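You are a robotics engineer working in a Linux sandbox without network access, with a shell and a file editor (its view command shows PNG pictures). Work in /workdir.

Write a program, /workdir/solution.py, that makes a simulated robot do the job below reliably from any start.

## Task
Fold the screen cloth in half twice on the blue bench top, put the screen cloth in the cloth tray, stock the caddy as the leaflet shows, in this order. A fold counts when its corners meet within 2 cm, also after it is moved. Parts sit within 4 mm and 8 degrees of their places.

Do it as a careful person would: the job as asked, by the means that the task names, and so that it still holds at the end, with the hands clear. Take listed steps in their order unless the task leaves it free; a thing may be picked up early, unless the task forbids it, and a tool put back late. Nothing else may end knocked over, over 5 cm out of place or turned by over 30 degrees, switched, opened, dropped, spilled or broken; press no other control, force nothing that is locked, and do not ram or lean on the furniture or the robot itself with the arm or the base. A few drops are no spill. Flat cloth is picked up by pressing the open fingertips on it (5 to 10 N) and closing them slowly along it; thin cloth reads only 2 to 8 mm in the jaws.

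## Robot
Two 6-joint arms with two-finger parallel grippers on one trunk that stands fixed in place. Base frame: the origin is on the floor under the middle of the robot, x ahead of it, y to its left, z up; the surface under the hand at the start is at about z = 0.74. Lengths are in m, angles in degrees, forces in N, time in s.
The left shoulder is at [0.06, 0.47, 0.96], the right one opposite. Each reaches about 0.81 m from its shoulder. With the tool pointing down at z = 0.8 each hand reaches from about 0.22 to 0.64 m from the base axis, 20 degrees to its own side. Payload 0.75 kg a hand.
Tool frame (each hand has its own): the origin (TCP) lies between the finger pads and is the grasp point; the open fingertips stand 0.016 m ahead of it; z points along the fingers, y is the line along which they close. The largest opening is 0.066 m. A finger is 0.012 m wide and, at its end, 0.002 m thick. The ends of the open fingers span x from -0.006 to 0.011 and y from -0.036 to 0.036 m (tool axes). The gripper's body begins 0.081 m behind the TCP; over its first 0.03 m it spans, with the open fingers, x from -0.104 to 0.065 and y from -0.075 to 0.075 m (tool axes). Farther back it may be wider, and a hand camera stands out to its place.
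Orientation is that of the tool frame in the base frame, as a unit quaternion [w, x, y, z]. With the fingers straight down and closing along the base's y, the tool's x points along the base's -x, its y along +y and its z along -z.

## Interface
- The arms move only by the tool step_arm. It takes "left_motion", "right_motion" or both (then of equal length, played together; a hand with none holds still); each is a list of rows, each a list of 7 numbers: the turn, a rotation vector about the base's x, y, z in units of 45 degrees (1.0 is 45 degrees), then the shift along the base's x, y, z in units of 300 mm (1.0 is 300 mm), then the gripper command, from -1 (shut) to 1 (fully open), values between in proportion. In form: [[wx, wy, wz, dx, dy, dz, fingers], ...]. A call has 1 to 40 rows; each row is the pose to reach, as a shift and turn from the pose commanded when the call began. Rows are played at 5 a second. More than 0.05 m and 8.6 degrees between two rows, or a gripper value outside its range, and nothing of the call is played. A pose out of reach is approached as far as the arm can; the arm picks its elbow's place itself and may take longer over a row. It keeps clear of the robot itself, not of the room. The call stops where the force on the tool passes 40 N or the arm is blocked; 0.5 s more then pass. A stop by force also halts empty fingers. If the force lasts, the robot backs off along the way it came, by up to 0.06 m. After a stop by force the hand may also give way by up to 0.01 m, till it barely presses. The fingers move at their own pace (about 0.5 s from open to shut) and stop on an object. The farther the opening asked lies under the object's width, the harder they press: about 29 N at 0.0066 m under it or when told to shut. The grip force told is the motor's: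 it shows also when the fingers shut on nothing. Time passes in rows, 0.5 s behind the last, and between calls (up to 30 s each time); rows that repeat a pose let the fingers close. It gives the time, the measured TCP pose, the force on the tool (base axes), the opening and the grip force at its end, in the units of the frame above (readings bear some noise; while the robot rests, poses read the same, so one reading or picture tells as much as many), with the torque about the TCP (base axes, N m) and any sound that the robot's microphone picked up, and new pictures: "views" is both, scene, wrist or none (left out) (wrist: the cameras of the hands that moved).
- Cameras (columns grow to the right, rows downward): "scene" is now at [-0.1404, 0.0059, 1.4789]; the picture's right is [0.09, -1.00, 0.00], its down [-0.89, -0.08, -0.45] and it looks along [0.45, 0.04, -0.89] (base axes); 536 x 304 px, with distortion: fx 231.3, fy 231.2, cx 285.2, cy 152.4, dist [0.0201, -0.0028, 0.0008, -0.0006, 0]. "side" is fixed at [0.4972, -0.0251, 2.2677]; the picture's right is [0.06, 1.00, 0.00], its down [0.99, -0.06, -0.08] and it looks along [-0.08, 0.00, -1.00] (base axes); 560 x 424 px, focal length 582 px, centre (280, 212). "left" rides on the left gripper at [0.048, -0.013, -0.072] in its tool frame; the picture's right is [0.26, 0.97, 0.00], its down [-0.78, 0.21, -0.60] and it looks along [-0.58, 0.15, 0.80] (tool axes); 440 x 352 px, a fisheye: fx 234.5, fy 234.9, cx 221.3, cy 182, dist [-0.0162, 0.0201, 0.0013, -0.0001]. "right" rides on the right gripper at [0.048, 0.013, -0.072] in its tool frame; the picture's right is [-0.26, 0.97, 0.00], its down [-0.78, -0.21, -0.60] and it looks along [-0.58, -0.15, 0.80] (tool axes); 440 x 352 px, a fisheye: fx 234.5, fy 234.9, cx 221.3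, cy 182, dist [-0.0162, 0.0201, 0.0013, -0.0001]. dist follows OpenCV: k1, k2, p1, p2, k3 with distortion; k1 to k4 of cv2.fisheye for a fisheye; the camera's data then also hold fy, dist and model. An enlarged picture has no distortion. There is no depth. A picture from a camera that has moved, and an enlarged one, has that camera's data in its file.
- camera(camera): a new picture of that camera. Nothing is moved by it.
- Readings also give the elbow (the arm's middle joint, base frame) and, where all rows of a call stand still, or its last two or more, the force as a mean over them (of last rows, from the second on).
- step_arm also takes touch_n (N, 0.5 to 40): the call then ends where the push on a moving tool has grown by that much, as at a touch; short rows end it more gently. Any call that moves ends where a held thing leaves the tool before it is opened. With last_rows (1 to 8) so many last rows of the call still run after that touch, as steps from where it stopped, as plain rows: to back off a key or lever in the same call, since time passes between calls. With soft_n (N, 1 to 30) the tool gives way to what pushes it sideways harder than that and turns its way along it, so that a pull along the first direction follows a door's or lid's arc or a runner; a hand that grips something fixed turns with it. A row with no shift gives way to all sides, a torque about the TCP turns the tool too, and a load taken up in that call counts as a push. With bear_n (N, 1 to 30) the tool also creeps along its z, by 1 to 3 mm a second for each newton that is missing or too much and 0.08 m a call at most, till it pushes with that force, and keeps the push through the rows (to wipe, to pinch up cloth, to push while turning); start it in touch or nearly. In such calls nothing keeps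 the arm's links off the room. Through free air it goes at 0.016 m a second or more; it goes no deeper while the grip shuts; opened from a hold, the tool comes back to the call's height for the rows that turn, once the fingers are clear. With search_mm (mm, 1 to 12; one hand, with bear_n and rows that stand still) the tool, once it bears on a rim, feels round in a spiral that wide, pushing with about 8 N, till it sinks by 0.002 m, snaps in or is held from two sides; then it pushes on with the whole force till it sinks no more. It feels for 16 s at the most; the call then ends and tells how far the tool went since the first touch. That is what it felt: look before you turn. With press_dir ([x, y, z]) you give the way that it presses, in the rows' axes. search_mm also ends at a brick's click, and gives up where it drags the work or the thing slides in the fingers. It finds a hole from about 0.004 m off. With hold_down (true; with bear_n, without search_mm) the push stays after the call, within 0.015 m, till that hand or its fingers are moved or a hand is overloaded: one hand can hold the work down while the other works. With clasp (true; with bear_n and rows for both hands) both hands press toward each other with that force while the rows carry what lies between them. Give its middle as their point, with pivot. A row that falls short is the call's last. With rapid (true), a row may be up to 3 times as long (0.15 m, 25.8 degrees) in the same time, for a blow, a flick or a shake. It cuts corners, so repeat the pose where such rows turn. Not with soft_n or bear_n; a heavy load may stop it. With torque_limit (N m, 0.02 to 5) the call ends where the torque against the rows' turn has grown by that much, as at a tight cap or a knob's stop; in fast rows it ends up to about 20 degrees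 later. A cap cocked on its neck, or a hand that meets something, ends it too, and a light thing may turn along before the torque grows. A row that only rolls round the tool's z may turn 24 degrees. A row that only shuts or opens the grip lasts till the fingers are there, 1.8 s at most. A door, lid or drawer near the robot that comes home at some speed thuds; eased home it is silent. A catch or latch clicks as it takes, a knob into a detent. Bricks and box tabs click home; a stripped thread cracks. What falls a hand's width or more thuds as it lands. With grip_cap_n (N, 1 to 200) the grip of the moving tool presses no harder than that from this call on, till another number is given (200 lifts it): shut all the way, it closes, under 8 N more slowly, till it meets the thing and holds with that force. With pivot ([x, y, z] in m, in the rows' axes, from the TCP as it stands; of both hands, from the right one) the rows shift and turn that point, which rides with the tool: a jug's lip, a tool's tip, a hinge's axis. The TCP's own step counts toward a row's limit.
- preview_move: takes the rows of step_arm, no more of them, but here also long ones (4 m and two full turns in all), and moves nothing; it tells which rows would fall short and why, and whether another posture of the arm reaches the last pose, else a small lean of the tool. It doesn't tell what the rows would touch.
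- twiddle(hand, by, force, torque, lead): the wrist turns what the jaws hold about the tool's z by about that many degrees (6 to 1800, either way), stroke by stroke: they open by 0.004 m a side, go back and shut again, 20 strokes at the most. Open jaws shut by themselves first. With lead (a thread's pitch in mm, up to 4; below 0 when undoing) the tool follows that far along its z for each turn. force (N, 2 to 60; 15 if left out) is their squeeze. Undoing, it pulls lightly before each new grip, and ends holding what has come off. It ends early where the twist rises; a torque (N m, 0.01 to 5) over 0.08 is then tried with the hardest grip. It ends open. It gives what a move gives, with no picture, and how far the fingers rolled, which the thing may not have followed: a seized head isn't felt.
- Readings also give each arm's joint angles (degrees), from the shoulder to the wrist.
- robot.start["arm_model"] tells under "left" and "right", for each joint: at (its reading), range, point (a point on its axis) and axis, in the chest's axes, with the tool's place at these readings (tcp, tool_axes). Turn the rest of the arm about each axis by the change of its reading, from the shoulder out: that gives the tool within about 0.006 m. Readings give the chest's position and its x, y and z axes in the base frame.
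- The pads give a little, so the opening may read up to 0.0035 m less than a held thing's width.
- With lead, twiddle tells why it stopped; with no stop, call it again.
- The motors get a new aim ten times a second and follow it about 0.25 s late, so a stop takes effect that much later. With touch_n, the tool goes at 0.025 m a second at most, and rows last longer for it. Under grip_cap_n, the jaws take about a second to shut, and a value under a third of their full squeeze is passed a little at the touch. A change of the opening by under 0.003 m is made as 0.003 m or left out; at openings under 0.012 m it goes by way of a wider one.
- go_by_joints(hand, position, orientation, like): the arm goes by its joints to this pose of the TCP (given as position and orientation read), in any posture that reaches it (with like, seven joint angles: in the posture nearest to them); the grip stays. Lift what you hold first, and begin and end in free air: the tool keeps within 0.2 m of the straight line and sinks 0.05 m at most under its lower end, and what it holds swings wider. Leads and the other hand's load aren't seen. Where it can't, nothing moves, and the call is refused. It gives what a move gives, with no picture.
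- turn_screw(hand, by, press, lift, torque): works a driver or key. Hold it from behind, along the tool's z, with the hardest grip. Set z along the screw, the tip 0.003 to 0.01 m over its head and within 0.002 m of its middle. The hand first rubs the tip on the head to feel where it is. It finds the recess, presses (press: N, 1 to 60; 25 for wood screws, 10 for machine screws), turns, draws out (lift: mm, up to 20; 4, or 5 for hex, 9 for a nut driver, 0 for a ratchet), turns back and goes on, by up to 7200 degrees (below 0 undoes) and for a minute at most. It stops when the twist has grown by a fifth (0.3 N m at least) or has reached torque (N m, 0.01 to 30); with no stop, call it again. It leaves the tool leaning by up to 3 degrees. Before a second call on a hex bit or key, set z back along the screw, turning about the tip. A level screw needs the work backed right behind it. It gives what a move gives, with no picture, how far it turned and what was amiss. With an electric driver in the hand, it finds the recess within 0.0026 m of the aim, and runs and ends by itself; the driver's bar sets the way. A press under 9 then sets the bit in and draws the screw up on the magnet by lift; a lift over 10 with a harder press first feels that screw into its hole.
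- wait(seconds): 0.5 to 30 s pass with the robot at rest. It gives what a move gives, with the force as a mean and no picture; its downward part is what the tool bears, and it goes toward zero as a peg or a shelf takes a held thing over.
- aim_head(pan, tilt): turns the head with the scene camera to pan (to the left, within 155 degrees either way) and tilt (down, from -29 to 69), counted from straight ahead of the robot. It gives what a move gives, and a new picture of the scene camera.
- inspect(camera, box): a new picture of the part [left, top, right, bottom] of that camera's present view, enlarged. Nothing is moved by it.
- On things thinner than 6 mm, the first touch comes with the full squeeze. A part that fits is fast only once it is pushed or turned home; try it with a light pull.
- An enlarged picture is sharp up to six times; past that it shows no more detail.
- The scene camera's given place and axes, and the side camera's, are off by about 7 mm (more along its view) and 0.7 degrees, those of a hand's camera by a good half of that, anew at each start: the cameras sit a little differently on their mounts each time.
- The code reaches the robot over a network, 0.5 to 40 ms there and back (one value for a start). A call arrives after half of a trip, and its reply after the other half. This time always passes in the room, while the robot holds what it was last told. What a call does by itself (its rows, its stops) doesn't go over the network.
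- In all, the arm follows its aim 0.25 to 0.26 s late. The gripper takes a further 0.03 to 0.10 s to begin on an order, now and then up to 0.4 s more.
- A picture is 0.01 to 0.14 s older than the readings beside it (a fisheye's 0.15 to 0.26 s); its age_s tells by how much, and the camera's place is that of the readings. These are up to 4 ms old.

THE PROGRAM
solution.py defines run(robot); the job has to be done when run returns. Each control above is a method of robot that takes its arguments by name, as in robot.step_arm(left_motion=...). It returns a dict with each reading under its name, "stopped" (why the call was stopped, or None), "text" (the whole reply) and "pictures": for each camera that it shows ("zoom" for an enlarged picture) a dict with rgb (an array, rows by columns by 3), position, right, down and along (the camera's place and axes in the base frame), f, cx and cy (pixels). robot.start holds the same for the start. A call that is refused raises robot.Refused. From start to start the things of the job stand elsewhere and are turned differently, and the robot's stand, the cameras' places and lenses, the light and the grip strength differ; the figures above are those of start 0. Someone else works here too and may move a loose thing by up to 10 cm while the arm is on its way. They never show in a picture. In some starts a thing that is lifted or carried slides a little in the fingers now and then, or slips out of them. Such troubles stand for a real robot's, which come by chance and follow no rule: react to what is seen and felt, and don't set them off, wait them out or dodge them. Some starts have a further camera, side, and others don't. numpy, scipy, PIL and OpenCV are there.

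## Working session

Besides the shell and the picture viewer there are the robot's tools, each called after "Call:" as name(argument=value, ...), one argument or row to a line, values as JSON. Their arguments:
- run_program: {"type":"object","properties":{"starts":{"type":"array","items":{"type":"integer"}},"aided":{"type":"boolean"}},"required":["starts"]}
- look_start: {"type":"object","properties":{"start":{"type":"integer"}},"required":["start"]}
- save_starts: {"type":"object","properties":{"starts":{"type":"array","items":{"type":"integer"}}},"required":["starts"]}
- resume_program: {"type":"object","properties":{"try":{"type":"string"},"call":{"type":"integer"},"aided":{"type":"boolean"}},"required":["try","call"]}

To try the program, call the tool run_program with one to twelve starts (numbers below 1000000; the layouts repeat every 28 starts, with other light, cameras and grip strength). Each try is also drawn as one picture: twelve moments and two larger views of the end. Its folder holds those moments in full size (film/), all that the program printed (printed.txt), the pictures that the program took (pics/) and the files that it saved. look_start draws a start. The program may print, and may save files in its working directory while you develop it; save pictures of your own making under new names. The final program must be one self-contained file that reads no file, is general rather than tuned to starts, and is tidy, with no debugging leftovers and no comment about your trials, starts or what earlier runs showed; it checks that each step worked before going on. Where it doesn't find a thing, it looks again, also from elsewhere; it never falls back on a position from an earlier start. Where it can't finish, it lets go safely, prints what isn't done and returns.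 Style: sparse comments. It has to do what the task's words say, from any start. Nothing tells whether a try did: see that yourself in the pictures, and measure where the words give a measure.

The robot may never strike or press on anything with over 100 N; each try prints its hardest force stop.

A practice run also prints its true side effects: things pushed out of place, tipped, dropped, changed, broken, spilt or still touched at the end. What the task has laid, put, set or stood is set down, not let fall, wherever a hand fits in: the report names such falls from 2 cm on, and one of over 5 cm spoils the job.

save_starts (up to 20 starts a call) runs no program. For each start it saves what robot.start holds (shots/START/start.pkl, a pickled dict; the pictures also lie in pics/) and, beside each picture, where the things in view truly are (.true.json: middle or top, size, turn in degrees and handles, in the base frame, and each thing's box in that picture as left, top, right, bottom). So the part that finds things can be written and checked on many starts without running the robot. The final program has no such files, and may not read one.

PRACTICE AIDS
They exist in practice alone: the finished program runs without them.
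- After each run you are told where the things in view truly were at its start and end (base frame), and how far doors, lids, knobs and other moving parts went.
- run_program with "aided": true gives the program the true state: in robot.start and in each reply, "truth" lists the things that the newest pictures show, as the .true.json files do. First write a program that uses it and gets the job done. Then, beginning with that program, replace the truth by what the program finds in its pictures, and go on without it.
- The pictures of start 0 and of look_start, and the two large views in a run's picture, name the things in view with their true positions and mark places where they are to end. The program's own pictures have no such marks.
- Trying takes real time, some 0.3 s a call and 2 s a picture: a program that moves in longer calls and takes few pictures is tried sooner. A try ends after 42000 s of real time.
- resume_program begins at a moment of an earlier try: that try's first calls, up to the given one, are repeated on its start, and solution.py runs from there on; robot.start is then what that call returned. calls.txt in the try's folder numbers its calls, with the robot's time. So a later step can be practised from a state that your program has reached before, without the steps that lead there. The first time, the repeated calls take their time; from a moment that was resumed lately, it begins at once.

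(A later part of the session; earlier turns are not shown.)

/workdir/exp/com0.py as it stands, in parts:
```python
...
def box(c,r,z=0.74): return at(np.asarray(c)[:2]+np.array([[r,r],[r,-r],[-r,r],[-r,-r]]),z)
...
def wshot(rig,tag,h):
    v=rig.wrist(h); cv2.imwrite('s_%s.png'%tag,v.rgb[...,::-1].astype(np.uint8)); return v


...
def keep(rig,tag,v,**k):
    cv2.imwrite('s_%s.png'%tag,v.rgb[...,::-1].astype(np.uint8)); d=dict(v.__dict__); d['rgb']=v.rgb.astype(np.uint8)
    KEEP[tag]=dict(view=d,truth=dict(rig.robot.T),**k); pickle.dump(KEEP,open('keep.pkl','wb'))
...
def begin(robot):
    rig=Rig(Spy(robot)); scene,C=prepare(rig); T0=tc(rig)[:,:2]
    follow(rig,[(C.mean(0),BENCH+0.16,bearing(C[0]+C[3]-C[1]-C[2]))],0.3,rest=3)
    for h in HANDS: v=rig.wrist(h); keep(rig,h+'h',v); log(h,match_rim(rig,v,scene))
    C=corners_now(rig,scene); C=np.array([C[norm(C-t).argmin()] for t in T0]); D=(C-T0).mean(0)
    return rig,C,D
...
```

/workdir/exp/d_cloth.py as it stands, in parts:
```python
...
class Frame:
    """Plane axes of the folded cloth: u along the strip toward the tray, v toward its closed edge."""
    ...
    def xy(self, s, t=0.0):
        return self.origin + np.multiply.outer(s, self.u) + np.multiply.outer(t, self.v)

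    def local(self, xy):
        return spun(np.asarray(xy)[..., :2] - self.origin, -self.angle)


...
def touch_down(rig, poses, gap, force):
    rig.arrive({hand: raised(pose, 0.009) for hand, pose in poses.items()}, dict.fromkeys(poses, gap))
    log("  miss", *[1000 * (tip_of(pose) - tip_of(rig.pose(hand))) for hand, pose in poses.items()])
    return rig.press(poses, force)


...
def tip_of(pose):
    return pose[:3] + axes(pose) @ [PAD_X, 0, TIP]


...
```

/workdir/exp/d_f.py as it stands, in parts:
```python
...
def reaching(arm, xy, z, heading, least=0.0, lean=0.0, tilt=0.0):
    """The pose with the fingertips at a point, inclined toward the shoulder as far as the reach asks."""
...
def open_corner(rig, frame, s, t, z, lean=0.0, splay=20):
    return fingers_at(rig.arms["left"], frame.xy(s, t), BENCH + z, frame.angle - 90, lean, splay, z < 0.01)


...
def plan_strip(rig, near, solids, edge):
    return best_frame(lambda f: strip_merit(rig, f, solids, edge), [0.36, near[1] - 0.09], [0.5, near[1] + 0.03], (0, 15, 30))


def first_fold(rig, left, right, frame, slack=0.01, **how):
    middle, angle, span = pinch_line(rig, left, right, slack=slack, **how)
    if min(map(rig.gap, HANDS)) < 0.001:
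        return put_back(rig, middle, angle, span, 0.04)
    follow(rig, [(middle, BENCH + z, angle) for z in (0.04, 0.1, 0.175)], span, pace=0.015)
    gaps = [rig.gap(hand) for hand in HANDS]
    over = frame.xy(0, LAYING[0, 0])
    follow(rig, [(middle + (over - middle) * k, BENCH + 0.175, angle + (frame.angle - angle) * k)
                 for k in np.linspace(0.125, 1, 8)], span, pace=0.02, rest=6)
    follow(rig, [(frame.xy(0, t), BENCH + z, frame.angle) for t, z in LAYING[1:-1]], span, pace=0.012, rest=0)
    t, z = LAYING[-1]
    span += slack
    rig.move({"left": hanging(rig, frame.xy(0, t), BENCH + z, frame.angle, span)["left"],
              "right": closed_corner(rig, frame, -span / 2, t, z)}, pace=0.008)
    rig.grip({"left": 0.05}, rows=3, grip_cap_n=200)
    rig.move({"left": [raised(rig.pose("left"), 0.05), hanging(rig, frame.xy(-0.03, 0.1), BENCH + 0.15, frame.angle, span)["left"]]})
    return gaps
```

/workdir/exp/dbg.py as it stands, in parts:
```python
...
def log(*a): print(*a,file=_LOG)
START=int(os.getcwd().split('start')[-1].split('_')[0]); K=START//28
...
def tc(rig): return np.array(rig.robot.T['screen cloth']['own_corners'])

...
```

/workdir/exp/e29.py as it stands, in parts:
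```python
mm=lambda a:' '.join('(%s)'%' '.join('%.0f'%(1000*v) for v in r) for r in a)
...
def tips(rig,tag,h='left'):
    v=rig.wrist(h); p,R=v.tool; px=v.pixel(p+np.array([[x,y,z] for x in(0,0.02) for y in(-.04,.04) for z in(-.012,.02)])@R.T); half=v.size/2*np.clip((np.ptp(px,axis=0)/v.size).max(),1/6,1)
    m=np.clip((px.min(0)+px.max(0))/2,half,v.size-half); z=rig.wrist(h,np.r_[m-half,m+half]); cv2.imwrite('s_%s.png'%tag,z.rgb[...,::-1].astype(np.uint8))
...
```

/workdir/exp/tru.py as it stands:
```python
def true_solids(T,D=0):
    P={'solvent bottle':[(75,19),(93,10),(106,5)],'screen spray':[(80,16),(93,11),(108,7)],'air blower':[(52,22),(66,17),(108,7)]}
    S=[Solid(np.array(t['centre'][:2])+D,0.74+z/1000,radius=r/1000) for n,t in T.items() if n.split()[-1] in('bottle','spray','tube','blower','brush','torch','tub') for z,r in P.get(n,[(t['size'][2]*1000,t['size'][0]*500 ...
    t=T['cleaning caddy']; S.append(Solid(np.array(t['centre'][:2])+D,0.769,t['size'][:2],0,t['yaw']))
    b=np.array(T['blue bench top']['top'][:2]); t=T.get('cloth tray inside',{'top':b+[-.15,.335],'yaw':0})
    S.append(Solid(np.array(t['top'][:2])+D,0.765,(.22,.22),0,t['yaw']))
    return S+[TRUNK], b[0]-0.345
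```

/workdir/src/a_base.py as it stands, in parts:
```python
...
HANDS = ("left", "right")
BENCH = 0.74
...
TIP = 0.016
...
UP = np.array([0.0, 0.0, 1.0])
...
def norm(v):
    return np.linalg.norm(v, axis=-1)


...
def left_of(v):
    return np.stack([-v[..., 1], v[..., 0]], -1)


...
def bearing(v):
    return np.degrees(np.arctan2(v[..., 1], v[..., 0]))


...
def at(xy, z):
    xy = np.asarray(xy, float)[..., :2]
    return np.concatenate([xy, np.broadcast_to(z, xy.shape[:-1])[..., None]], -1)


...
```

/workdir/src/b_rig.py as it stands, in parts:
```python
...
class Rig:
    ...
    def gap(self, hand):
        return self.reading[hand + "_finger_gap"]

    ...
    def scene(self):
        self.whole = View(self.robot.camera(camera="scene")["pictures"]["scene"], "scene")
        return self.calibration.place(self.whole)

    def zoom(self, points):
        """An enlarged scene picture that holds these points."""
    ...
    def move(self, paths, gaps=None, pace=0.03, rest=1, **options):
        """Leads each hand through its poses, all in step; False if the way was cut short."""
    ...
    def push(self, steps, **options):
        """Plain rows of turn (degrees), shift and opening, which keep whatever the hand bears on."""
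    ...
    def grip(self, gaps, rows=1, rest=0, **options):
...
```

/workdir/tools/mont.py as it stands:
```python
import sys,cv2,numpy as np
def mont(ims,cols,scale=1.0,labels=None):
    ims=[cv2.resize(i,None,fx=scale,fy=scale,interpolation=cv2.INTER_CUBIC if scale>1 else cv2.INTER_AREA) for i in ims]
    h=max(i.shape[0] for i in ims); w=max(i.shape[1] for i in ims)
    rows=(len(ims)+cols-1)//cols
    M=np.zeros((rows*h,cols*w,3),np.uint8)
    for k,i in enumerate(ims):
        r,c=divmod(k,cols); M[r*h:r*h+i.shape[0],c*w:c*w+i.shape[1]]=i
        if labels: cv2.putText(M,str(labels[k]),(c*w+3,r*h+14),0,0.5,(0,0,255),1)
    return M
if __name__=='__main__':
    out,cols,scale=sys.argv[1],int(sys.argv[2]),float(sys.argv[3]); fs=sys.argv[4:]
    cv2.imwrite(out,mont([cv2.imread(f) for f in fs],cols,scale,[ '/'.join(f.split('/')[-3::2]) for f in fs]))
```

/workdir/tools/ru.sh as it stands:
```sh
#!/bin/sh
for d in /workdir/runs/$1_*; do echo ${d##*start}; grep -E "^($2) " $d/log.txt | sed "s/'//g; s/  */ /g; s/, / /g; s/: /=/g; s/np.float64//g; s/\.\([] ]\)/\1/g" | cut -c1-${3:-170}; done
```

View /workdir/v/m.png

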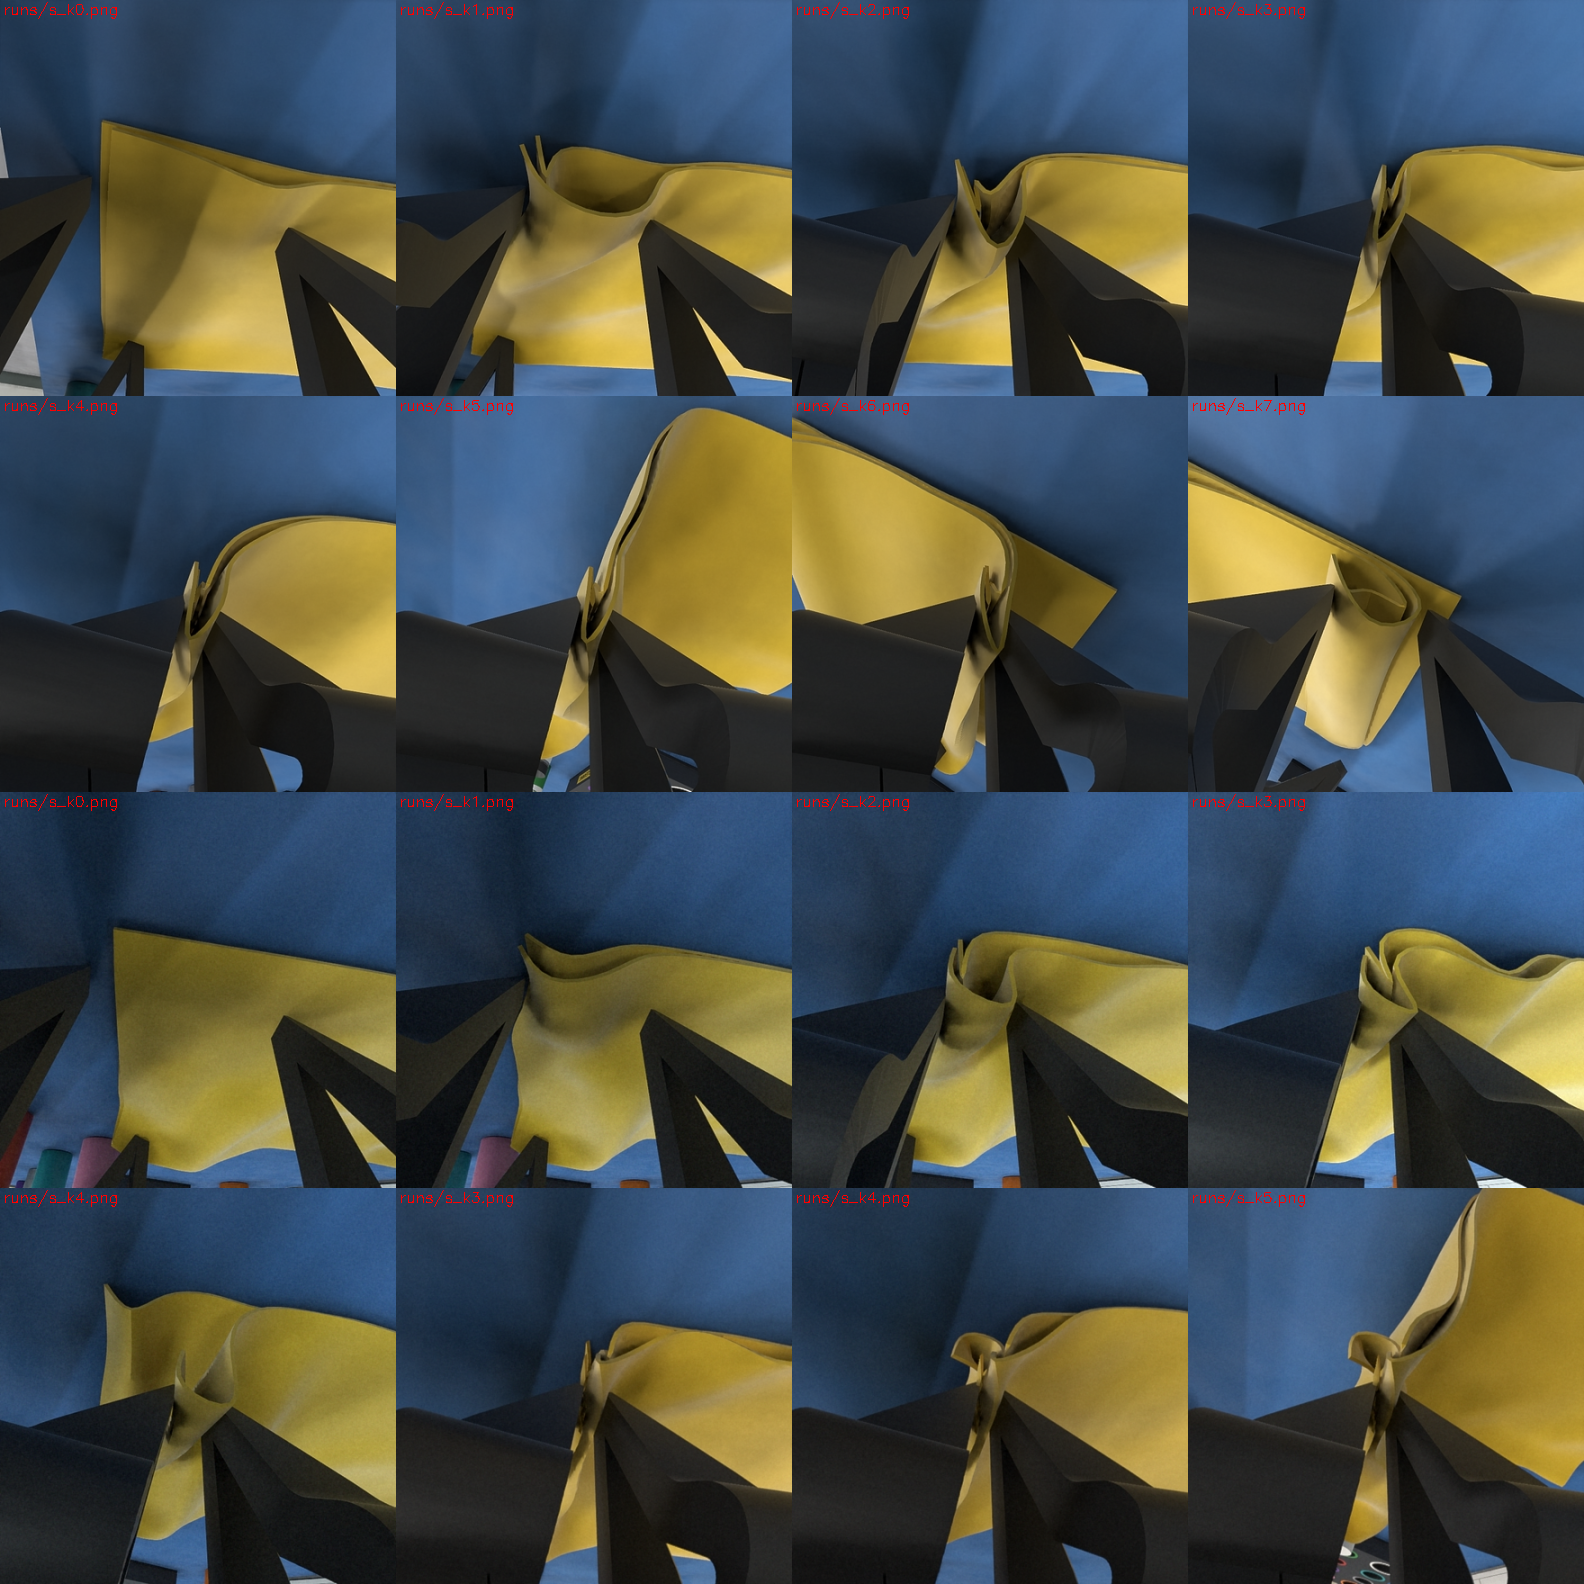

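```bash
cd /workdir && python3 tools/mont.py v/m.png 5 0.7 runs/036_start45/s_k[0-4].png runs/036_start47/s_k[0-4].png;  python3 tools/mont.py v/m2.png 3 0.9 runs/036_start29/s_[cng].png runs/036_start45/s_[cng].png runs/036_start31/s_c.png runs/036_start37/s_c.png runs/036_start47/s_c.png; grep -h step runs/036_start47/log.txt | tail -8;  grep -E "step|miss|STOP" runs/036_start43/log.txt
```

```text
  step left -11.8 got 18.2 roll 0.9 [-4.2, 3.5, 10.2]
  step right -11.7 got 18.7 roll -0.3 [-7.1, -8.2, 5.7]
  step left -3.0 got 18.0 roll 0.8 [-13.4, 10.2, 14.9]
  step right -4.1 got 18.4 roll -0.4 [-14.2, -16.6, 11.3]
  step right -1.8 got 18.5 roll -0.4 [-14.7, -19.0, 9.5]
  step right -3.2 got 18.3 roll -0.4 [-9.6, -10.6, 11.8]
  step left -11.8 got 22.7 roll 0.8 [-5.6, 12.5, 9.1]
  step left -5.6 got 21.5 roll 0.8 [-6.6, 14.8, 12.0]
  miss [-1.4792  1.4914 -9.0414] [ 0.5974  0.0546 -9.1739]
  step left -12.0 got 19.4 roll 0.6 [-13.6, 10.9, 9.1]
  step right -12.2 got 18.0 roll 0.0 [-17.8, -17.2, 8.1]
  step left -5.0 got 19.2 roll 0.6 [-11.9, 10.4, 16.4]
  step right -4.0 got 18.0 roll -0.4 [-21.2, -19.2, 10.8]
  step right -2.3 got 18.0 roll -0.4 [-19.1, -16.9, 12.4]
STOP call 31 stopped in row 5 (left hand): the held thing left the tool; the commanded pose is now the measured one
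  step left -5.5 got 19.7 roll 0.7 [-13.8, 9.7, 3.6]
  step left -5.7 got 19.4 roll 0.7 [-13.8, 10.9, 12.1]
```

View /workdir/v/m.png

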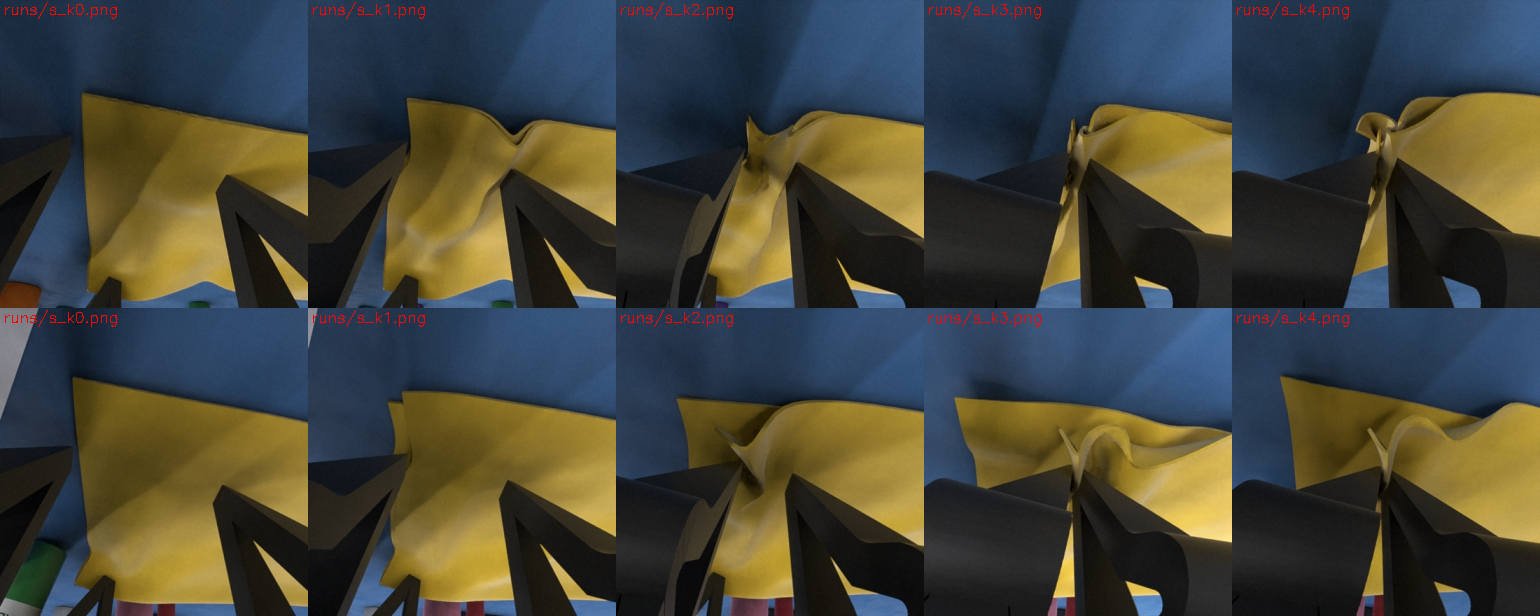

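View /workdir/v/m2.png

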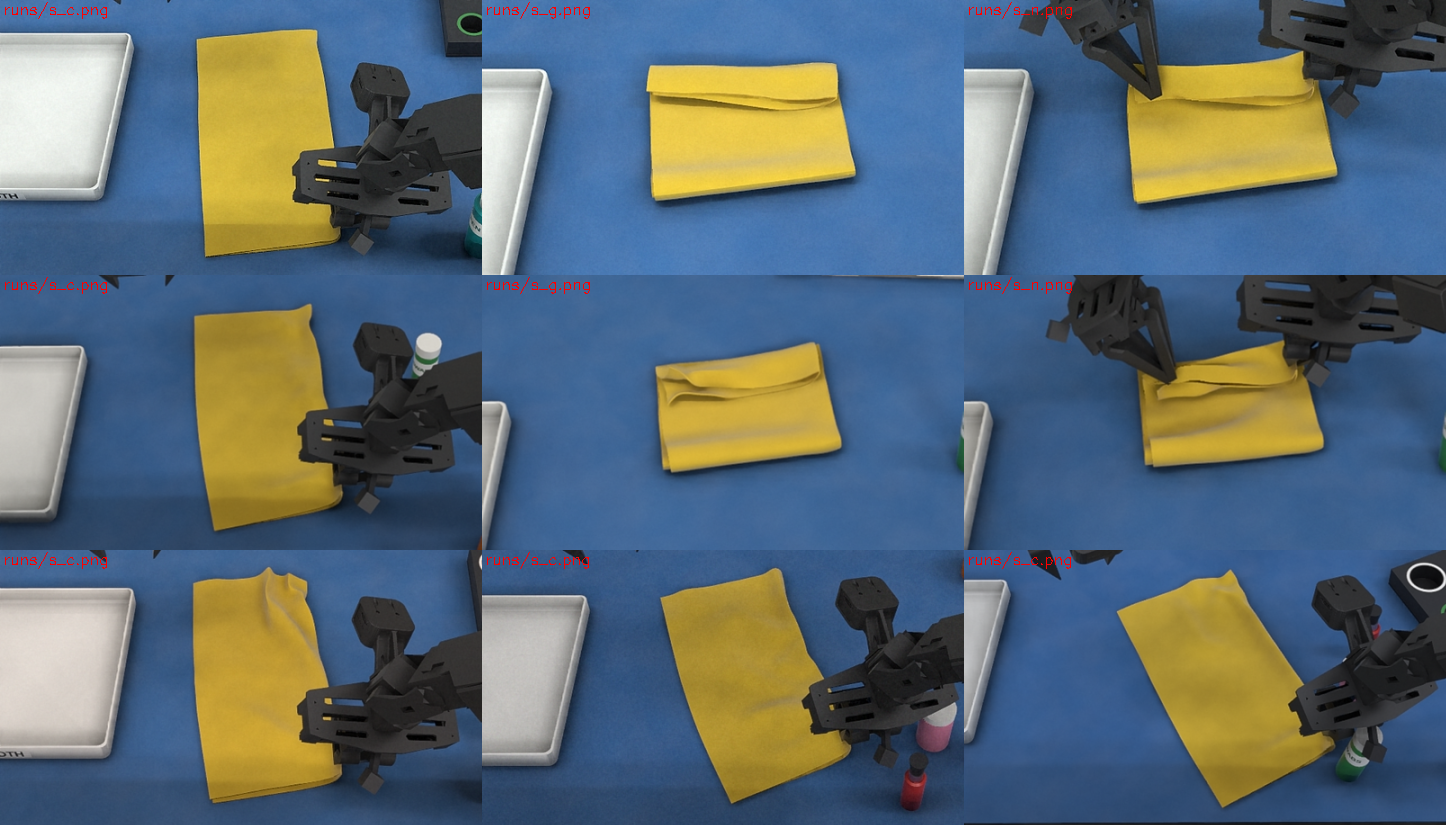

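```bash
cd /workdir
python3 - <<'E'
import re
s=open('/workdir/exp/d_f.py').read()
s=s.replace("def first_fold(rig, left, right, frame, slack=0.01, **how):","def first_fold(rig, left, right, frame, slack=0.01, watch=lambda tag: 0, **how):")
s=s.replace("    gaps = [rig.gap(hand) for hand in HANDS]\n    over","    gaps = [rig.gap(hand) for hand in HANDS]\n    watch('up')\n    over")
s=s.replace("span, pace=0.02, rest=6)\n","span, pace=0.02, rest=6)\n    watch('turned')\n")
s=s.replace("    rig.grip({\"left\": 0.05}, rows=3","    watch('laid')\n    rig.grip({\"left\": 0.05}, rows=3")
open('/workdir/exp/d_f.py','w').write(s)
e=open('/workdir/exp/e29.py').read()
open('/workdir/exp/com1.py','w').write(e[:e.index('def run')]+'''def strip(robot,watch=False):
    rig,C,D=begin(robot); S,edge=true_solids(rig.robot.T,D); F=Frame(C.mean(0),bearing(C[0]+C[3]-C[1]-C[2]))
    f,m=plan_strip(rig,C.mean(0),S,edge); log('T plan',f.origin.round(2),round(f.angle),round(m*1000))
    def look(tag,r=0.17,s=0,I=[3,0,1,2],z=0.75):
        keep(rig,tag,rig.zoom(box(f.xy(s),r,z)),D=D,f=(f.origin,f.angle),I=I); t=rig.robot.T['screen cloth']; Q=tc(rig)[I]; L=np.c_[f.local(Q[:,:2]+D),Q[:,2]-0.741]; R=(L-L[0]*[1,1,0])
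        return L,mm(R[1:])+' max %.0f top %.0f'%(1000*norm(Q[:,None]-Q).max(),t['top_z']*1000-740)
    def w(tag):
        if watch: L,_=look(tag,0.2,0,z=0.8); log('W',tag,mm(L),[rig.gap(h) for h in HANDS]); wshot(rig,'w'+tag,'left')
    for k in range(2):
        g=first_fold(rig,(C[0]+C[3])/2-F.v*0.003,(C[1]+C[2])/2-F.v*0.003,f,gap=0.04,force=8,watch=w)
        if g: break
        log('T missed'); rig.scene(); C=tc(rig)[:,:2]+D
    L,_=look('c'); log('T f1',mm([L[1]-L[0],L[2]-L[3]]),mm(L[[0,3],:2]))
    return rig,f,look,L,S,D
''')
E
cat > exp/e30.py <<'E'
def close_by(rig,u,gap,plan,cap=20):
    # plan: (closing, shift, roll) stations
    plan=np.array([(0,0,0)]+list(plan),float); steps=[]
    for c in np.r_[np.linspace(0,gap,11)[1:],gap,gap]:
        sh,ro=(np.interp(c,plan[:,0],plan[:,k]) for k in(1,2)); tip=at(-left_of(u),0)*ro
        steps.append([*tip,*(at(u*sh,0)+np.cross(np.radians(tip),TIP*UP)),gap-c])
    if not rig.push({'left':steps},grip_cap_n=cap): rig.grip({'left':0.0},rest=2)
MODES={'lev':(0.5,0.008,[(0.010,0,0),(0.066,0.028,0)]),'sym':(1.5,0.005,[(0.066,0,0)]),'c29':(1,0.004,[(0.022,0.019,0.7),(0.066,0.041,2)]),
       'rear':(3,0.003,[(0.007,0.008,0),(0.066,0.036,0)]),'half':(1.8,0.005,[(0.066,0.022,0)])}
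def run(robot):
    rng=np.random.default_rng(START+30); ch=lambda *a:a[rng.integers(len(a))]
    rig,f,look,L,S,D=strip(robot,True); gap=0.066
    if np.abs(L[2]-L[3]).max()>0.012: return
    R0=f.local(tip_of(rig.pose('right'))); rig.move({'right':reaching(rig.arms['right'],f.xy(*R0),BENCH+0.014,f.angle,34)},pace=0.008)
    rig.move({'left':open_corner(rig,f,-0.07,0.15,0.16)},{'left':gap})
    for i,name in enumerate(rng.permutation(list(MODES)*2)[:7]):
        roll,off,plan=MODES[name]; force=ch(4,8); end=L[2:,0].min(); side=L[2:,1].min(); t0=side-0.018
        pose=open_corner(rig,f,end-off+gap/2,t0,0.002,-roll,16); rig.move({'left':open_corner(rig,f,end+0.03,t0+0.02,0.06,0,16)},{'left':gap})
        touch_down(rig,{'left':pose},gap,force); a=rig.pose('left'); p0=f.local(tip_of(a)); tips(rig,'k%da'%i)
        close_by(rig,f.u,gap,plan); b=rig.pose('left'); p1=f.local(tip_of(b))
        rig.move({'left':open_corner(rig,f,p1[0],p1[1],0.035,0,16)},pace=0.01); tips(rig,'k%db'%i); L1,_=look('l',0.1,-0.1); g=rig.gap('left')
        rig.move({'left':open_corner(rig,f,end+0.045,t0,0.012,0,16)},pace=0.01)
        rig.push({'left':[[0,0,0,*-f.u*0.03*k,0,0.064*k] for k in np.r_[np.arange(1,7)/6,1]]},grip_cap_n=200); rig.move({'left':open_corner(rig,f,end+0.03,t0+0.05,0.09,0,16)})
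        was=L; L,_=look('r%d'%i,0.1,-0.1)
        log('T',name,force,'pre',mm([was[3]-was[2]]),'tip',mm([p0-[end,side],p1-[end,side]]),'roll %.1f %.1f'%(a[5],b[5]),'gap %.1f'%(g*1000),'in',mm([L1[3]-L1[2]]),'back',mm([L[2]-was[2]*[1,1,0]]))
        if L[2:,2].max()>0.012 or np.abs(L[3]-L[2]).max()>0.02: break
E
tools/mk.sh exp/d_cloth.py exp/d_two.py exp/d_f.py exp/tru.py exp/com0.py exp/com1.py exp/e30.py
```

```text
(no output)
```

Call:
run_program(
  starts=[29,31,37,43,45,47],
  aided=true,
)

```text
start 29: the program ran to its end; ended at 133 s after 84 calls; force stops 0; side effects: cs cloth is still touched; picture: runs/037_start29/film.png
truly, at the start (base frame, m): screen cloth middle [0.454, 0.068, 0.741], its own corners [[0.282, 0.191, 0.741], [0.33, -0.103, 0.741], [0.624, -0.05, 0.742], [0.576, 0.234, 0.741]], 100% lying open; blue bench top top [0.585, 0.025, 0.74], turned -90.0 degrees; cloth tray inside top [0.435, 0.36, 0.744], turned -90.0 degrees; cleaning caddy middle [0.59, -0.249, 0.754], turned -90.0 degrees; solvent bottle middle [0.393, -0.485, 0.793], turned -72.0 degrees; screen spray middle [0.276, -0.143, 0.794], turned -8.0 degrees; finger cot tube middle [0.443, -0.179, 0.775], turned 6.0 degrees; air blower middle [0.414, -0.249, 0.794], turned -133.0 degrees; swab tube middle [0.472, -0.348, 0.783], turned 159.0 degrees; lens brush middle [0.32, -0.318, 0.78], turned 58.0 degrees; inspection torch middle [0.305, -0.407, 0.782], turned 4.0 degrees; sticker tub middle [0.323, -0.252, 0.769], turned -159.0 degrees; cloth tray middle [0.435, 0.36, 0.752], turned -90.0 degrees; leaflet middle [0.777, -0.223, 0.873], turned -90.0 degrees
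truly, at the end (base frame, m): screen cloth middle [0.383, 0.086, 0.746], its own corners [[0.503, 0.189, 0.742], [0.274, 0.124, 0.741], [0.298, 0.119, 0.741], [0.504, 0.186, 0.741]], 43% lying open; blue bench top top [0.585, 0.025, 0.74], turned -90.0 degrees; cloth tray inside top [0.435, 0.36, 0.744], turned -90.0 degrees; cleaning caddy middle [0.59, -0.249, 0.754], turned -90.0 degrees; solvent bottle middle [0.393, -0.485, 0.793], turned -72.0 degrees; screen spray middle [0.276, -0.143, 0.794], turned -8.0 degrees; finger cot tube middle [0.443, -0.179, 0.775], turned 6.0 degrees; air blower middle [0.414, -0.249, 0.794], turned -133.0 degrees; swab tube middle [0.472, -0.348, 0.783], turned 159.0 degrees; lens brush middle [0.32, -0.318, 0.78], turned 58.0 degrees; inspection torch middle [0.305, -0.407, 0.782], turned 4.0 degrees; sticker tub middle [0.323, -0.252, 0.769], turned -159.0 degrees; cloth tray middle [0.435, 0.36, 0.752], turned -90.0 degrees

start 31: the program ran to its end; ended at 136 s after 99 calls; force stops 0; side effects: cs cloth is still touched; picture: runs/037_start31/film.png
truly, at the start (base frame, m): screen cloth middle [0.457, 0.018, 0.741], its own corners [[0.303, 0.163, 0.741], [0.311, -0.135, 0.741], [0.61, -0.122, 0.742], [0.6, 0.167, 0.741]], 100% lying open; blue bench top top [0.585, -0.025, 0.74], turned -90.0 degrees; cloth tray inside top [0.435, 0.31, 0.744], turned -90.0 degrees; cleaning caddy middle [0.546, -0.325, 0.754], turned -91.0 degrees; solvent bottle middle [0.39, -0.497, 0.793], turned -140.0 degrees; screen spray middle [0.364, -0.224, 0.794], turned -172.0 degrees; finger cot tube middle [0.261, -0.328, 0.775], turned -76.0 degrees; air blower middle [0.297, -0.207, 0.794], turned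 120.0 degrees; swab tube middle [0.43, -0.283, 0.783], turned -7.0 degrees; lens brush middle [0.446, -0.42, 0.78], turned -14.0 degrees; inspection torch middle [0.323, -0.293, 0.782], turned -31.0 degrees; sticker tub middle [0.348, -0.408, 0.769], turned 25.0 degrees; cloth tray middle [0.435, 0.31, 0.752], turned -90.0 degrees
truly, at the end (base frame, m): screen cloth middle [0.42, 0.042, 0.748], its own corners [[0.535, 0.144, 0.741], [0.364, 0.077, 0.741], [0.329, 0.095, 0.75], [0.565, 0.108, 0.742]], 43% lying open; blue bench top top [0.585, -0.025, 0.74], turned -90.0 degrees; cloth tray inside top [0.435, 0.31, 0.744], turned -90.0 degrees; cleaning caddy middle [0.546, -0.325, 0.754], turned -91.0 degrees; solvent bottle middle [0.39, -0.497, 0.793], turned -140.0 degrees; screen spray middle [0.364, -0.224, 0.794], turned -172.0 degrees; finger cot tube middle [0.261, -0.328, 0.775], turned -76.0 degrees; air blower middle [0.297, -0.207, 0.794], turned 120.0 degrees; swab tube middle [0.43, -0.283, 0.783], turned -7.0 degrees; lens brush middle [0.446, -0.42, 0.78], turned -14.0 degrees; inspection torch middle [0.323, -0.293, 0.782], turned -31.0 degrees; sticker tub middle [0.348, -0.408, 0.769], turned 25.0 degrees; cloth tray middle [0.435, 0.31, 0.752], turned -90.0 degrees

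start 37: the program ran to its end; ended at 208 s after 171 calls; force stops 0; side effects: cs cloth is still touched; picture: runs/037_start37/film.png
truly, at the start (base frame, m): screen cloth middle [0.484, 0.059, 0.741], its own corners [[0.342, 0.216, 0.741], [0.327, -0.082, 0.741], [0.625, -0.092, 0.742], [0.638, 0.196, 0.741]], 100% lying open; blue bench top top [0.585, 0.025, 0.74], turned -90.0 degrees; cloth tray inside top [0.435, 0.36, 0.744], turned -90.0 degrees; cleaning caddy middle [0.507, -0.409, 0.754], turned -89.0 degrees; solvent bottle middle [0.352, -0.357, 0.793], turned -1.0 degrees; screen spray middle [0.339, -0.222, 0.794], turned 50.0 degrees; finger cot tube middle [0.291, -0.343, 0.775], turned -10.0 degrees; air blower middle [0.602, -0.226, 0.794], turned 103.0 degrees; swab tube middle [0.274, -0.485, 0.783], turned -42.0 degrees; lens brush middle [0.284, -0.113, 0.78], turned 97.0 degrees; inspection torch middle [0.351, -0.512, 0.782], turned 6.0 degrees; sticker tub middle [0.36, -0.142, 0.769], turned -89.0 degrees; leaflet middle [0.771, -0.227, 0.873], turned -97.0 degrees
truly, at the end (base frame, m): screen cloth middle [0.416, 0.049, 0.75], its own corners [[0.405, 0.184, 0.741], [0.357, 0.078, 0.742], [0.362, 0.071, 0.745], [0.513, 0.165, 0.742]], 37% lying open; blue bench top top [0.585, 0.025, 0.74], turned -90.0 degrees; cloth tray inside top [0.435, 0.36, 0.744], turned -90.0 degrees; cleaning caddy middle [0.507, -0.409, 0.754], turned -89.0 degrees; solvent bottle middle [0.352, -0.357, 0.793], turned -1.0 degrees; screen spray middle [0.339, -0.222, 0.794], turned 50.0 degrees; finger cot tube middle [0.291, -0.343, 0.775], turned -10.0 degrees; air blower middle [0.602, -0.226, 0.794], turned 103.0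 degrees; swab tube middle [0.274, -0.485, 0.783], turned -42.0 degrees; lens brush middle [0.284, -0.113, 0.78], turned 97.0 degrees; inspection torch middle [0.351, -0.512, 0.782], turned 6.0 degrees; sticker tub middle [0.36, -0.142, 0.769], turned -89.0 degrees; cloth tray middle [0.435, 0.36, 0.752], turned -90.0 degrees

start 43: the program ran to its end; ended at 159 s after 116 calls; force stops 1, the hardest at 49 N; side effects: cs cloth is still touched; picture: runs/037_start43/film.png
truly, at the start (base frame, m): screen cloth middle [0.467, 0.057, 0.741], its own corners [[0.309, 0.198, 0.741], [0.325, -0.099, 0.741], [0.623, -0.078, 0.742], [0.606, 0.21, 0.741]], 100% lying open; blue bench top top [0.585, 0.025, 0.74], turned -90.0 degrees; cloth tray inside top [0.435, 0.36, 0.744], turned -90.0 degrees; cleaning caddy middle [0.585, -0.282, 0.754], turned -89.0 degrees; solvent bottle middle [0.546, -0.467, 0.793], turned 120.0 degrees; screen spray middle [0.347, -0.14, 0.794], turned -118.0 degrees; finger cot tube middle [0.433, -0.196, 0.775], turned -109.0 degrees; air blower middle [0.339, -0.456, 0.794], turned -77.0 degrees; swab tube middle [0.383, -0.323, 0.783], turned 75.0 degrees; lens brush middle [0.282, -0.281, 0.78], turned -89.0 degrees; inspection torch middle [0.331, -0.317, 0.782], turned 164.0 degrees; sticker tub middle [0.282, -0.205, 0.769], turned 43.0 degrees
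truly, at the end (base frame, m): screen cloth middle [0.377, 0.073, 0.748], its own corners [[0.491, 0.175, 0.742], [0.315, 0.08, 0.742], [0.316, 0.11, 0.745], [0.493, 0.168, 0.741]], 38% lying open; blue bench top top [0.585, 0.025, 0.74], turned -90.0 degrees; cloth tray inside top [0.435, 0.36, 0.744], turned -90.0 degrees; cleaning caddy middle [0.585, -0.282, 0.754], turned -89.0 degrees; solvent bottle middle [0.546, -0.467, 0.793], turned 120.0 degrees; screen spray middle [0.347, -0.14, 0.794], turned -118.0 degrees; finger cot tube middle [0.433, -0.196, 0.775], turned -109.0 degrees; air blower middle [0.339, -0.456, 0.794], turned -77.0 degrees; swab tube middle [0.383, -0.323, 0.783], turned 75.0 degrees; lens brush middle [0.282, -0.281, 0.78], turned -89.0 degrees; inspection torch middle [0.331, -0.317, 0.782], turned 164.0 degrees; sticker tub middle [0.282, -0.205, 0.769], turned 43.0 degrees; cloth tray middle [0.435, 0.36, 0.752], turned -90.0 degrees

start 45: the program ran to its end; ended at 152 s after 116 calls; force stops 0; side effects: cs cloth is still touched; picture: runs/037_start45/film.png
truly, at the start (base frame, m): screen cloth middle [0.397, 0.068, 0.741], its own corners [[0.251, 0.221, 0.741], [0.243, -0.077, 0.741], [0.542, -0.08, 0.742], [0.548, 0.209, 0.741]], 100% lying open; blue bench top top [0.535, 0.025, 0.74], turned -90.0 degrees; cloth tray inside top [0.385, 0.36, 0.744], turned -90.0 degrees; cleaning caddy middle [0.518, -0.411, 0.754], turned -89.0 degrees; solvent bottle middle [0.387, -0.519, 0.793], turned 156.0 degrees; screen spray middle [0.293, -0.296, 0.794], turned 68.0 degrees; finger cot tube middle [0.39, -0.396, 0.775], turned -9.0 degrees; air blower middle [0.233, -0.199, 0.794], turned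 111.0 degrees; swab tube middle [0.442, -0.143, 0.783], turned 63.0 degrees; lens brush middle [0.293, -0.406, 0.78], turned -78.0 degrees; inspection torch middle [0.352, -0.225, 0.782], turned -46.0 degrees; sticker tub middle [0.233, -0.339, 0.769], turned -1.0 degrees; cloth tray middle [0.385, 0.36, 0.752], turned -90.0 degrees
truly, at the end (base frame, m): screen cloth middle [0.42, 0.048, 0.749], its own corners [[0.517, 0.166, 0.741], [0.371, 0.071, 0.741], [0.351, 0.079, 0.763], [0.558, 0.12, 0.742]], 43% lying open; blue bench top top [0.535, 0.025, 0.74], turned -90.0 degrees; cloth tray inside top [0.385, 0.36, 0.744], turned -90.0 degrees; cleaning caddy middle [0.518, -0.411, 0.754], turned -89.0 degrees; solvent bottle middle [0.387, -0.519, 0.793], turned 156.0 degrees; screen spray middle [0.293, -0.296, 0.794], turned 68.0 degrees; finger cot tube middle [0.39, -0.396, 0.775], turned -9.0 degrees; air blower middle [0.233, -0.199, 0.794], turned 111.0 degrees; swab tube middle [0.442, -0.143, 0.783], turned 63.0 degrees; lens brush middle [0.293, -0.406, 0.78], turned -78.0 degrees; inspection torch middle [0.352, -0.225, 0.782], turned -46.0 degrees; sticker tub middle [0.233, -0.339, 0.769], turned -1.0 degrees; cloth tray middle [0.385, 0.36, 0.752], turned -90.0 degrees

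start 47: the program ran to its end; ended at 148 s after 100 calls; force stops 0; side effects: cs cloth is still touched; picture: runs/037_start47/film.png
truly, at the start (base frame, m): screen cloth middle [0.407, 0.12, 0.741], its own corners [[0.243, 0.253, 0.741], [0.273, -0.043, 0.741], [0.57, -0.008, 0.742], [0.539, 0.279, 0.741]], 100% lying open; blue bench top top [0.585, 0.075, 0.74], turned -90.0 degrees; cloth tray inside top [0.435, 0.41, 0.744], turned -90.0 degrees; cleaning caddy middle [0.554, -0.308, 0.754], turned -65.0 degrees; solvent bottle middle [0.398, -0.307, 0.793], turned 50.0 degrees; screen spray middle [0.264, -0.337, 0.794], turned -171.0 degrees; finger cot tube middle [0.329, -0.388, 0.775], turned 166.0 degrees; air blower middle [0.293, -0.264, 0.794], turned 148.0 degrees; swab tube middle [0.291, -0.1, 0.783], turned -156.0 degrees; lens brush middle [0.447, -0.135, 0.78], turned -152.0 degrees; inspection torch middle [0.368, -0.442, 0.782], turned 43.0 degrees; sticker tub middle [0.385, -0.114, 0.769], turned -142.0 degrees; cloth tray middle [0.435, 0.41, 0.752], turned -90.0 degrees
truly, at the end (base frame, m): screen cloth middle [0.381, 0.026, 0.747], its own corners [[0.414, 0.175, 0.741], [0.298, 0.016, 0.741], [0.264, 0.022, 0.751], [0.505, 0.137, 0.742]], 47% lying open; blue bench top top [0.585, 0.075, 0.74], turned -90.0 degrees; cloth tray inside top [0.435, 0.41, 0.744], turned -90.0 degrees; cleaning caddy middle [0.554, -0.308, 0.754], turned -65.0 degrees; solvent bottle middle [0.398, -0.307, 0.793], turned 50.0 degrees; screen spray middle [0.264, -0.337, 0.794], turned -171.0 degrees; finger cot tube middle [0.329, -0.388, 0.775], turned 166.0 degrees; air blower middle [0.293, -0.264, 0.794], turned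 148.0 degrees; swab tube middle [0.271, -0.151, 0.753], turned 158.0 degrees; lens brush middle [0.447, -0.135, 0.78], turned -152.0 degrees; inspection torch middle [0.368, -0.442, 0.782], turned 43.0 degrees; sticker tub middle [0.385, -0.114, 0.769], turned -142.0 degrees; cloth tray middle [0.435, 0.41, 0.752], turned -90.0 degrees
```

```bash
cd /workdir; tools/ru.sh 037 'T|W|STOP|SHORT' 200
```

```text
29
T plan [0.42 0.1 ] 5 9
W up (22 112 36) (15 119 37) (49 -174 29) (58 -176 31) [0.0023 0.0023]
W turned (140 113 43) (147 118 42) (-149 121 57) (-151 114 51) [0.0023 0.0023]
W laid (142 66 0) (145 67 2) (-151 50 2) (-153 48 0) [0.0023 0.0023]
T f1 (2 2 2) (2 3 2) (138 70) (-155 47)
T sym 4 pre (-2 -3 -2) tip (28 -20) (31 -24) roll 1.7 2.2 gap 4.6 in (1 -1 -3) back (-1 -9 0)
T c29 8 pre (19 -2 0) tip (31 -21) (65 -27) roll 1.6 3.3 gap 3.8 in (2 -1 0) back (13 -0 0)
31
T plan [0.42 0.06] 7 19
W up (67 94 54) (31 105 34) (30 -181 37) (33 -197 43) [0.0024 0.0022]
W turned (135 77 70) (144 108 47) (-132 111 50) (-144 105 49) [0.0024 0.0022]
W laid (148 33 1) (147 54 0) (-147 44 2) (-148 46 0) [0.0024 0.002]
T f1 (-5 25 -1) (-1 -4 2) (146 36) (-148 46)
T rear 4 pre (1 4 -2) tip (28 -20) (60 -25) roll 3.2 2.8 gap 4.0 in (0 3 3) back (6 -3 2)
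T rear 8 pre (5 3 9) tip (29 -21) (61 -26) roll 3.2 3.3 gap 7.3 in (-1 5 5) back (21 5 0)
T c29 8 pre (2 2 0) tip (30 -20) (64 -28) roll 1.1 3.3 gap 4.4 in (-4 20 29) back (62 -19 0)
37
T plan [0.43 0.07] 23 1
W up (104 97 33) (103 105 33) (-14 -167 35) (-9 -170 36) [0.0025 0.0025]
W turned (136 103 43) (144 108 43) (-139 146 61) (-147 119 54) [0.0025 0.0025]
W laid (147 33 1) (149 54 0) (-150 52 2) (-150 49 0) [0.0025 0.0024]
T f1 (3 22 -1) (-0 4 2) (147 33) (-150 48)
T c29 8 pre (0 -4 -2) tip (30 -24) (62 -25) roll 1.1 3.0 gap 4.3 in (3 -1 -3) back (18 -3 0)
T sym 4 pre (3 -2 1) tip (28 -19) (31 -21) roll 1.4 1.7 gap 5.6 in (1 -5 1) back (14 -3 0)
T half 8 pre (2 -1 0) tip (28 -20) (43 -27) roll 2.0 1.9 gap 5.6 in (4 -2 9) back (1 -2 1)
T lev 4 pre (4 -3 5) tip (25 -19) (45 -21) roll 0.6 0.4 gap 11.1 in (1 -3 11) back (3 -0 0)
T rear 4 pre (3 -2 2) tip (30 -16) (56 -23) roll 3.2 2.8 gap 5.3 in (1 -4 10) back (14 -2 1)
T c29 4 pre (5 -3 -1) tip (28 -22) (56 -28) roll 1.0 3.0 gap 14.5 in (2 -4 1) back (20 -3 0)
T lev 4 pre (1 -5 0) tip (23 -21) (37 -29) roll 0.4 0.1 gap 10.2 in (5 -7 3) back (12 -4 1)
43
T plan [0.42 0.08] 4 15
W up (44 113 32) (37 120 33) (30 -172 30) (39 -176 31) [0.0024 0.0024]
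W turned (140 108 47) (145 114 46) (-143 134 63) (-147 120 60) [0.0024 0.0024]
W laid (147 56 0) (152 57 2) (-147 49 2) (-151 45 0) [0.0024 0.0024]
T f1 (5 4 2) (4 4 2) (146 57) (-151 44)
T half 8 pre (-4 -4 -2) tip (29 -20) (48 -25) roll 2.0 2.1 gap 5.1 in (6 -1 -3) back (-3 -6 5)
T sym 4 pre (17 -0 -5) tip (29 -20) (33 -24) roll 1.7 2.3 gap 4.1 in (5 -1 -3) back (-8 -10 0)
STOP call 91 stopped in row 3 (left hand)=the force on the tool passed its limit at 49 N (the readings are from after the stop); the commanded pose is now the measured one
T rear 4 pre (15 7 0) tip (31 -19) (29 -20) roll 3.4 3.1 gap 3.7 in (1 -0 0) back (3 -6 0)
T c29 8 pre (0 5 0) tip (34 -24) (66 -27) roll 1.8 3.4 gap 3.7 in (7 29 10) back (51 -22 1)
45
T plan [0.42 0.06] 7 19
W up (6 154 36) (6 159 36) (-37 -129 33) (-29 -131 33) [0.0022 0.0022]
W turned (138 98 43) (143 98 42) (-150 116 55) (-152 109 49) [0.0022 0.0022]
W laid (154 34 0) (156 50 0) (-143 53 1) (-144 51 0) [0.0022 0.0022]
T f1 (1 16 0) (1 1 1) (154 35) (-144 51)
T sym 4 pre (-1 -1 -1) tip (28 -21) (28 -24) roll 1.7 2.0 gap 10.0 in (-27 1 -27) back (3 -4 2)
T half 8 pre (-12 -2 -1) tip (29 -18) (48 -25) roll 2.0 2.4 gap 3.3 in (0 -5 -4) back (9 -6 0)
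T c29 8 pre (5 5 0) tip (30 -22) (64 -28) roll 1.2 3.3 gap 5.9 in (26 10 37) back (25 -11 2)
T rear 8 pre (11 11 3) tip (31 -21) (55 -31) roll 3.7 3.5 gap 3.7 in (-4 5 29) back (54 -9 0)
47
T plan [0.41 0.05] 26 -5
W up (73 205 34) (69 214 33) (-22 -69 31) (-15 -74 32) [0.0024 0.0022]
W turned (132 104 41) (140 107 40) (-156 122 56) (-159 107 56) [0.0024 0.0022]
W laid (145 38 0) (149 48 1) (-150 56 2) (-153 47 0) [0.0024 0.0022]
T f1 (3 9 1) (3 9 2) (145 39) (-153 46)
T c29 4 pre (-3 -9 -2) tip (28 -20) (62 -24) roll 1.0 2.6 gap 3.2 in (1 -7 -11) back (4 -4 5)
T sym 4 pre (6 -4 0) tip (27 -20) (30 -23) roll 1.6 1.7 gap 3.5 in (2 -8 -4) back (-9 -14 0)
T sym 8 pre (2 4 0) tip (28 -21) (29 -25) roll 1.4 1.5 gap 4.1 in (4 17 19) back (41 -14 0)
```

```bash
cd /workdir && python3 tools/mont.py v/m.png 4 0.8 runs/037_start{37,45,29}/s_{turned,wturned,laid,wlaid}.png
```

```text
(no output)
```

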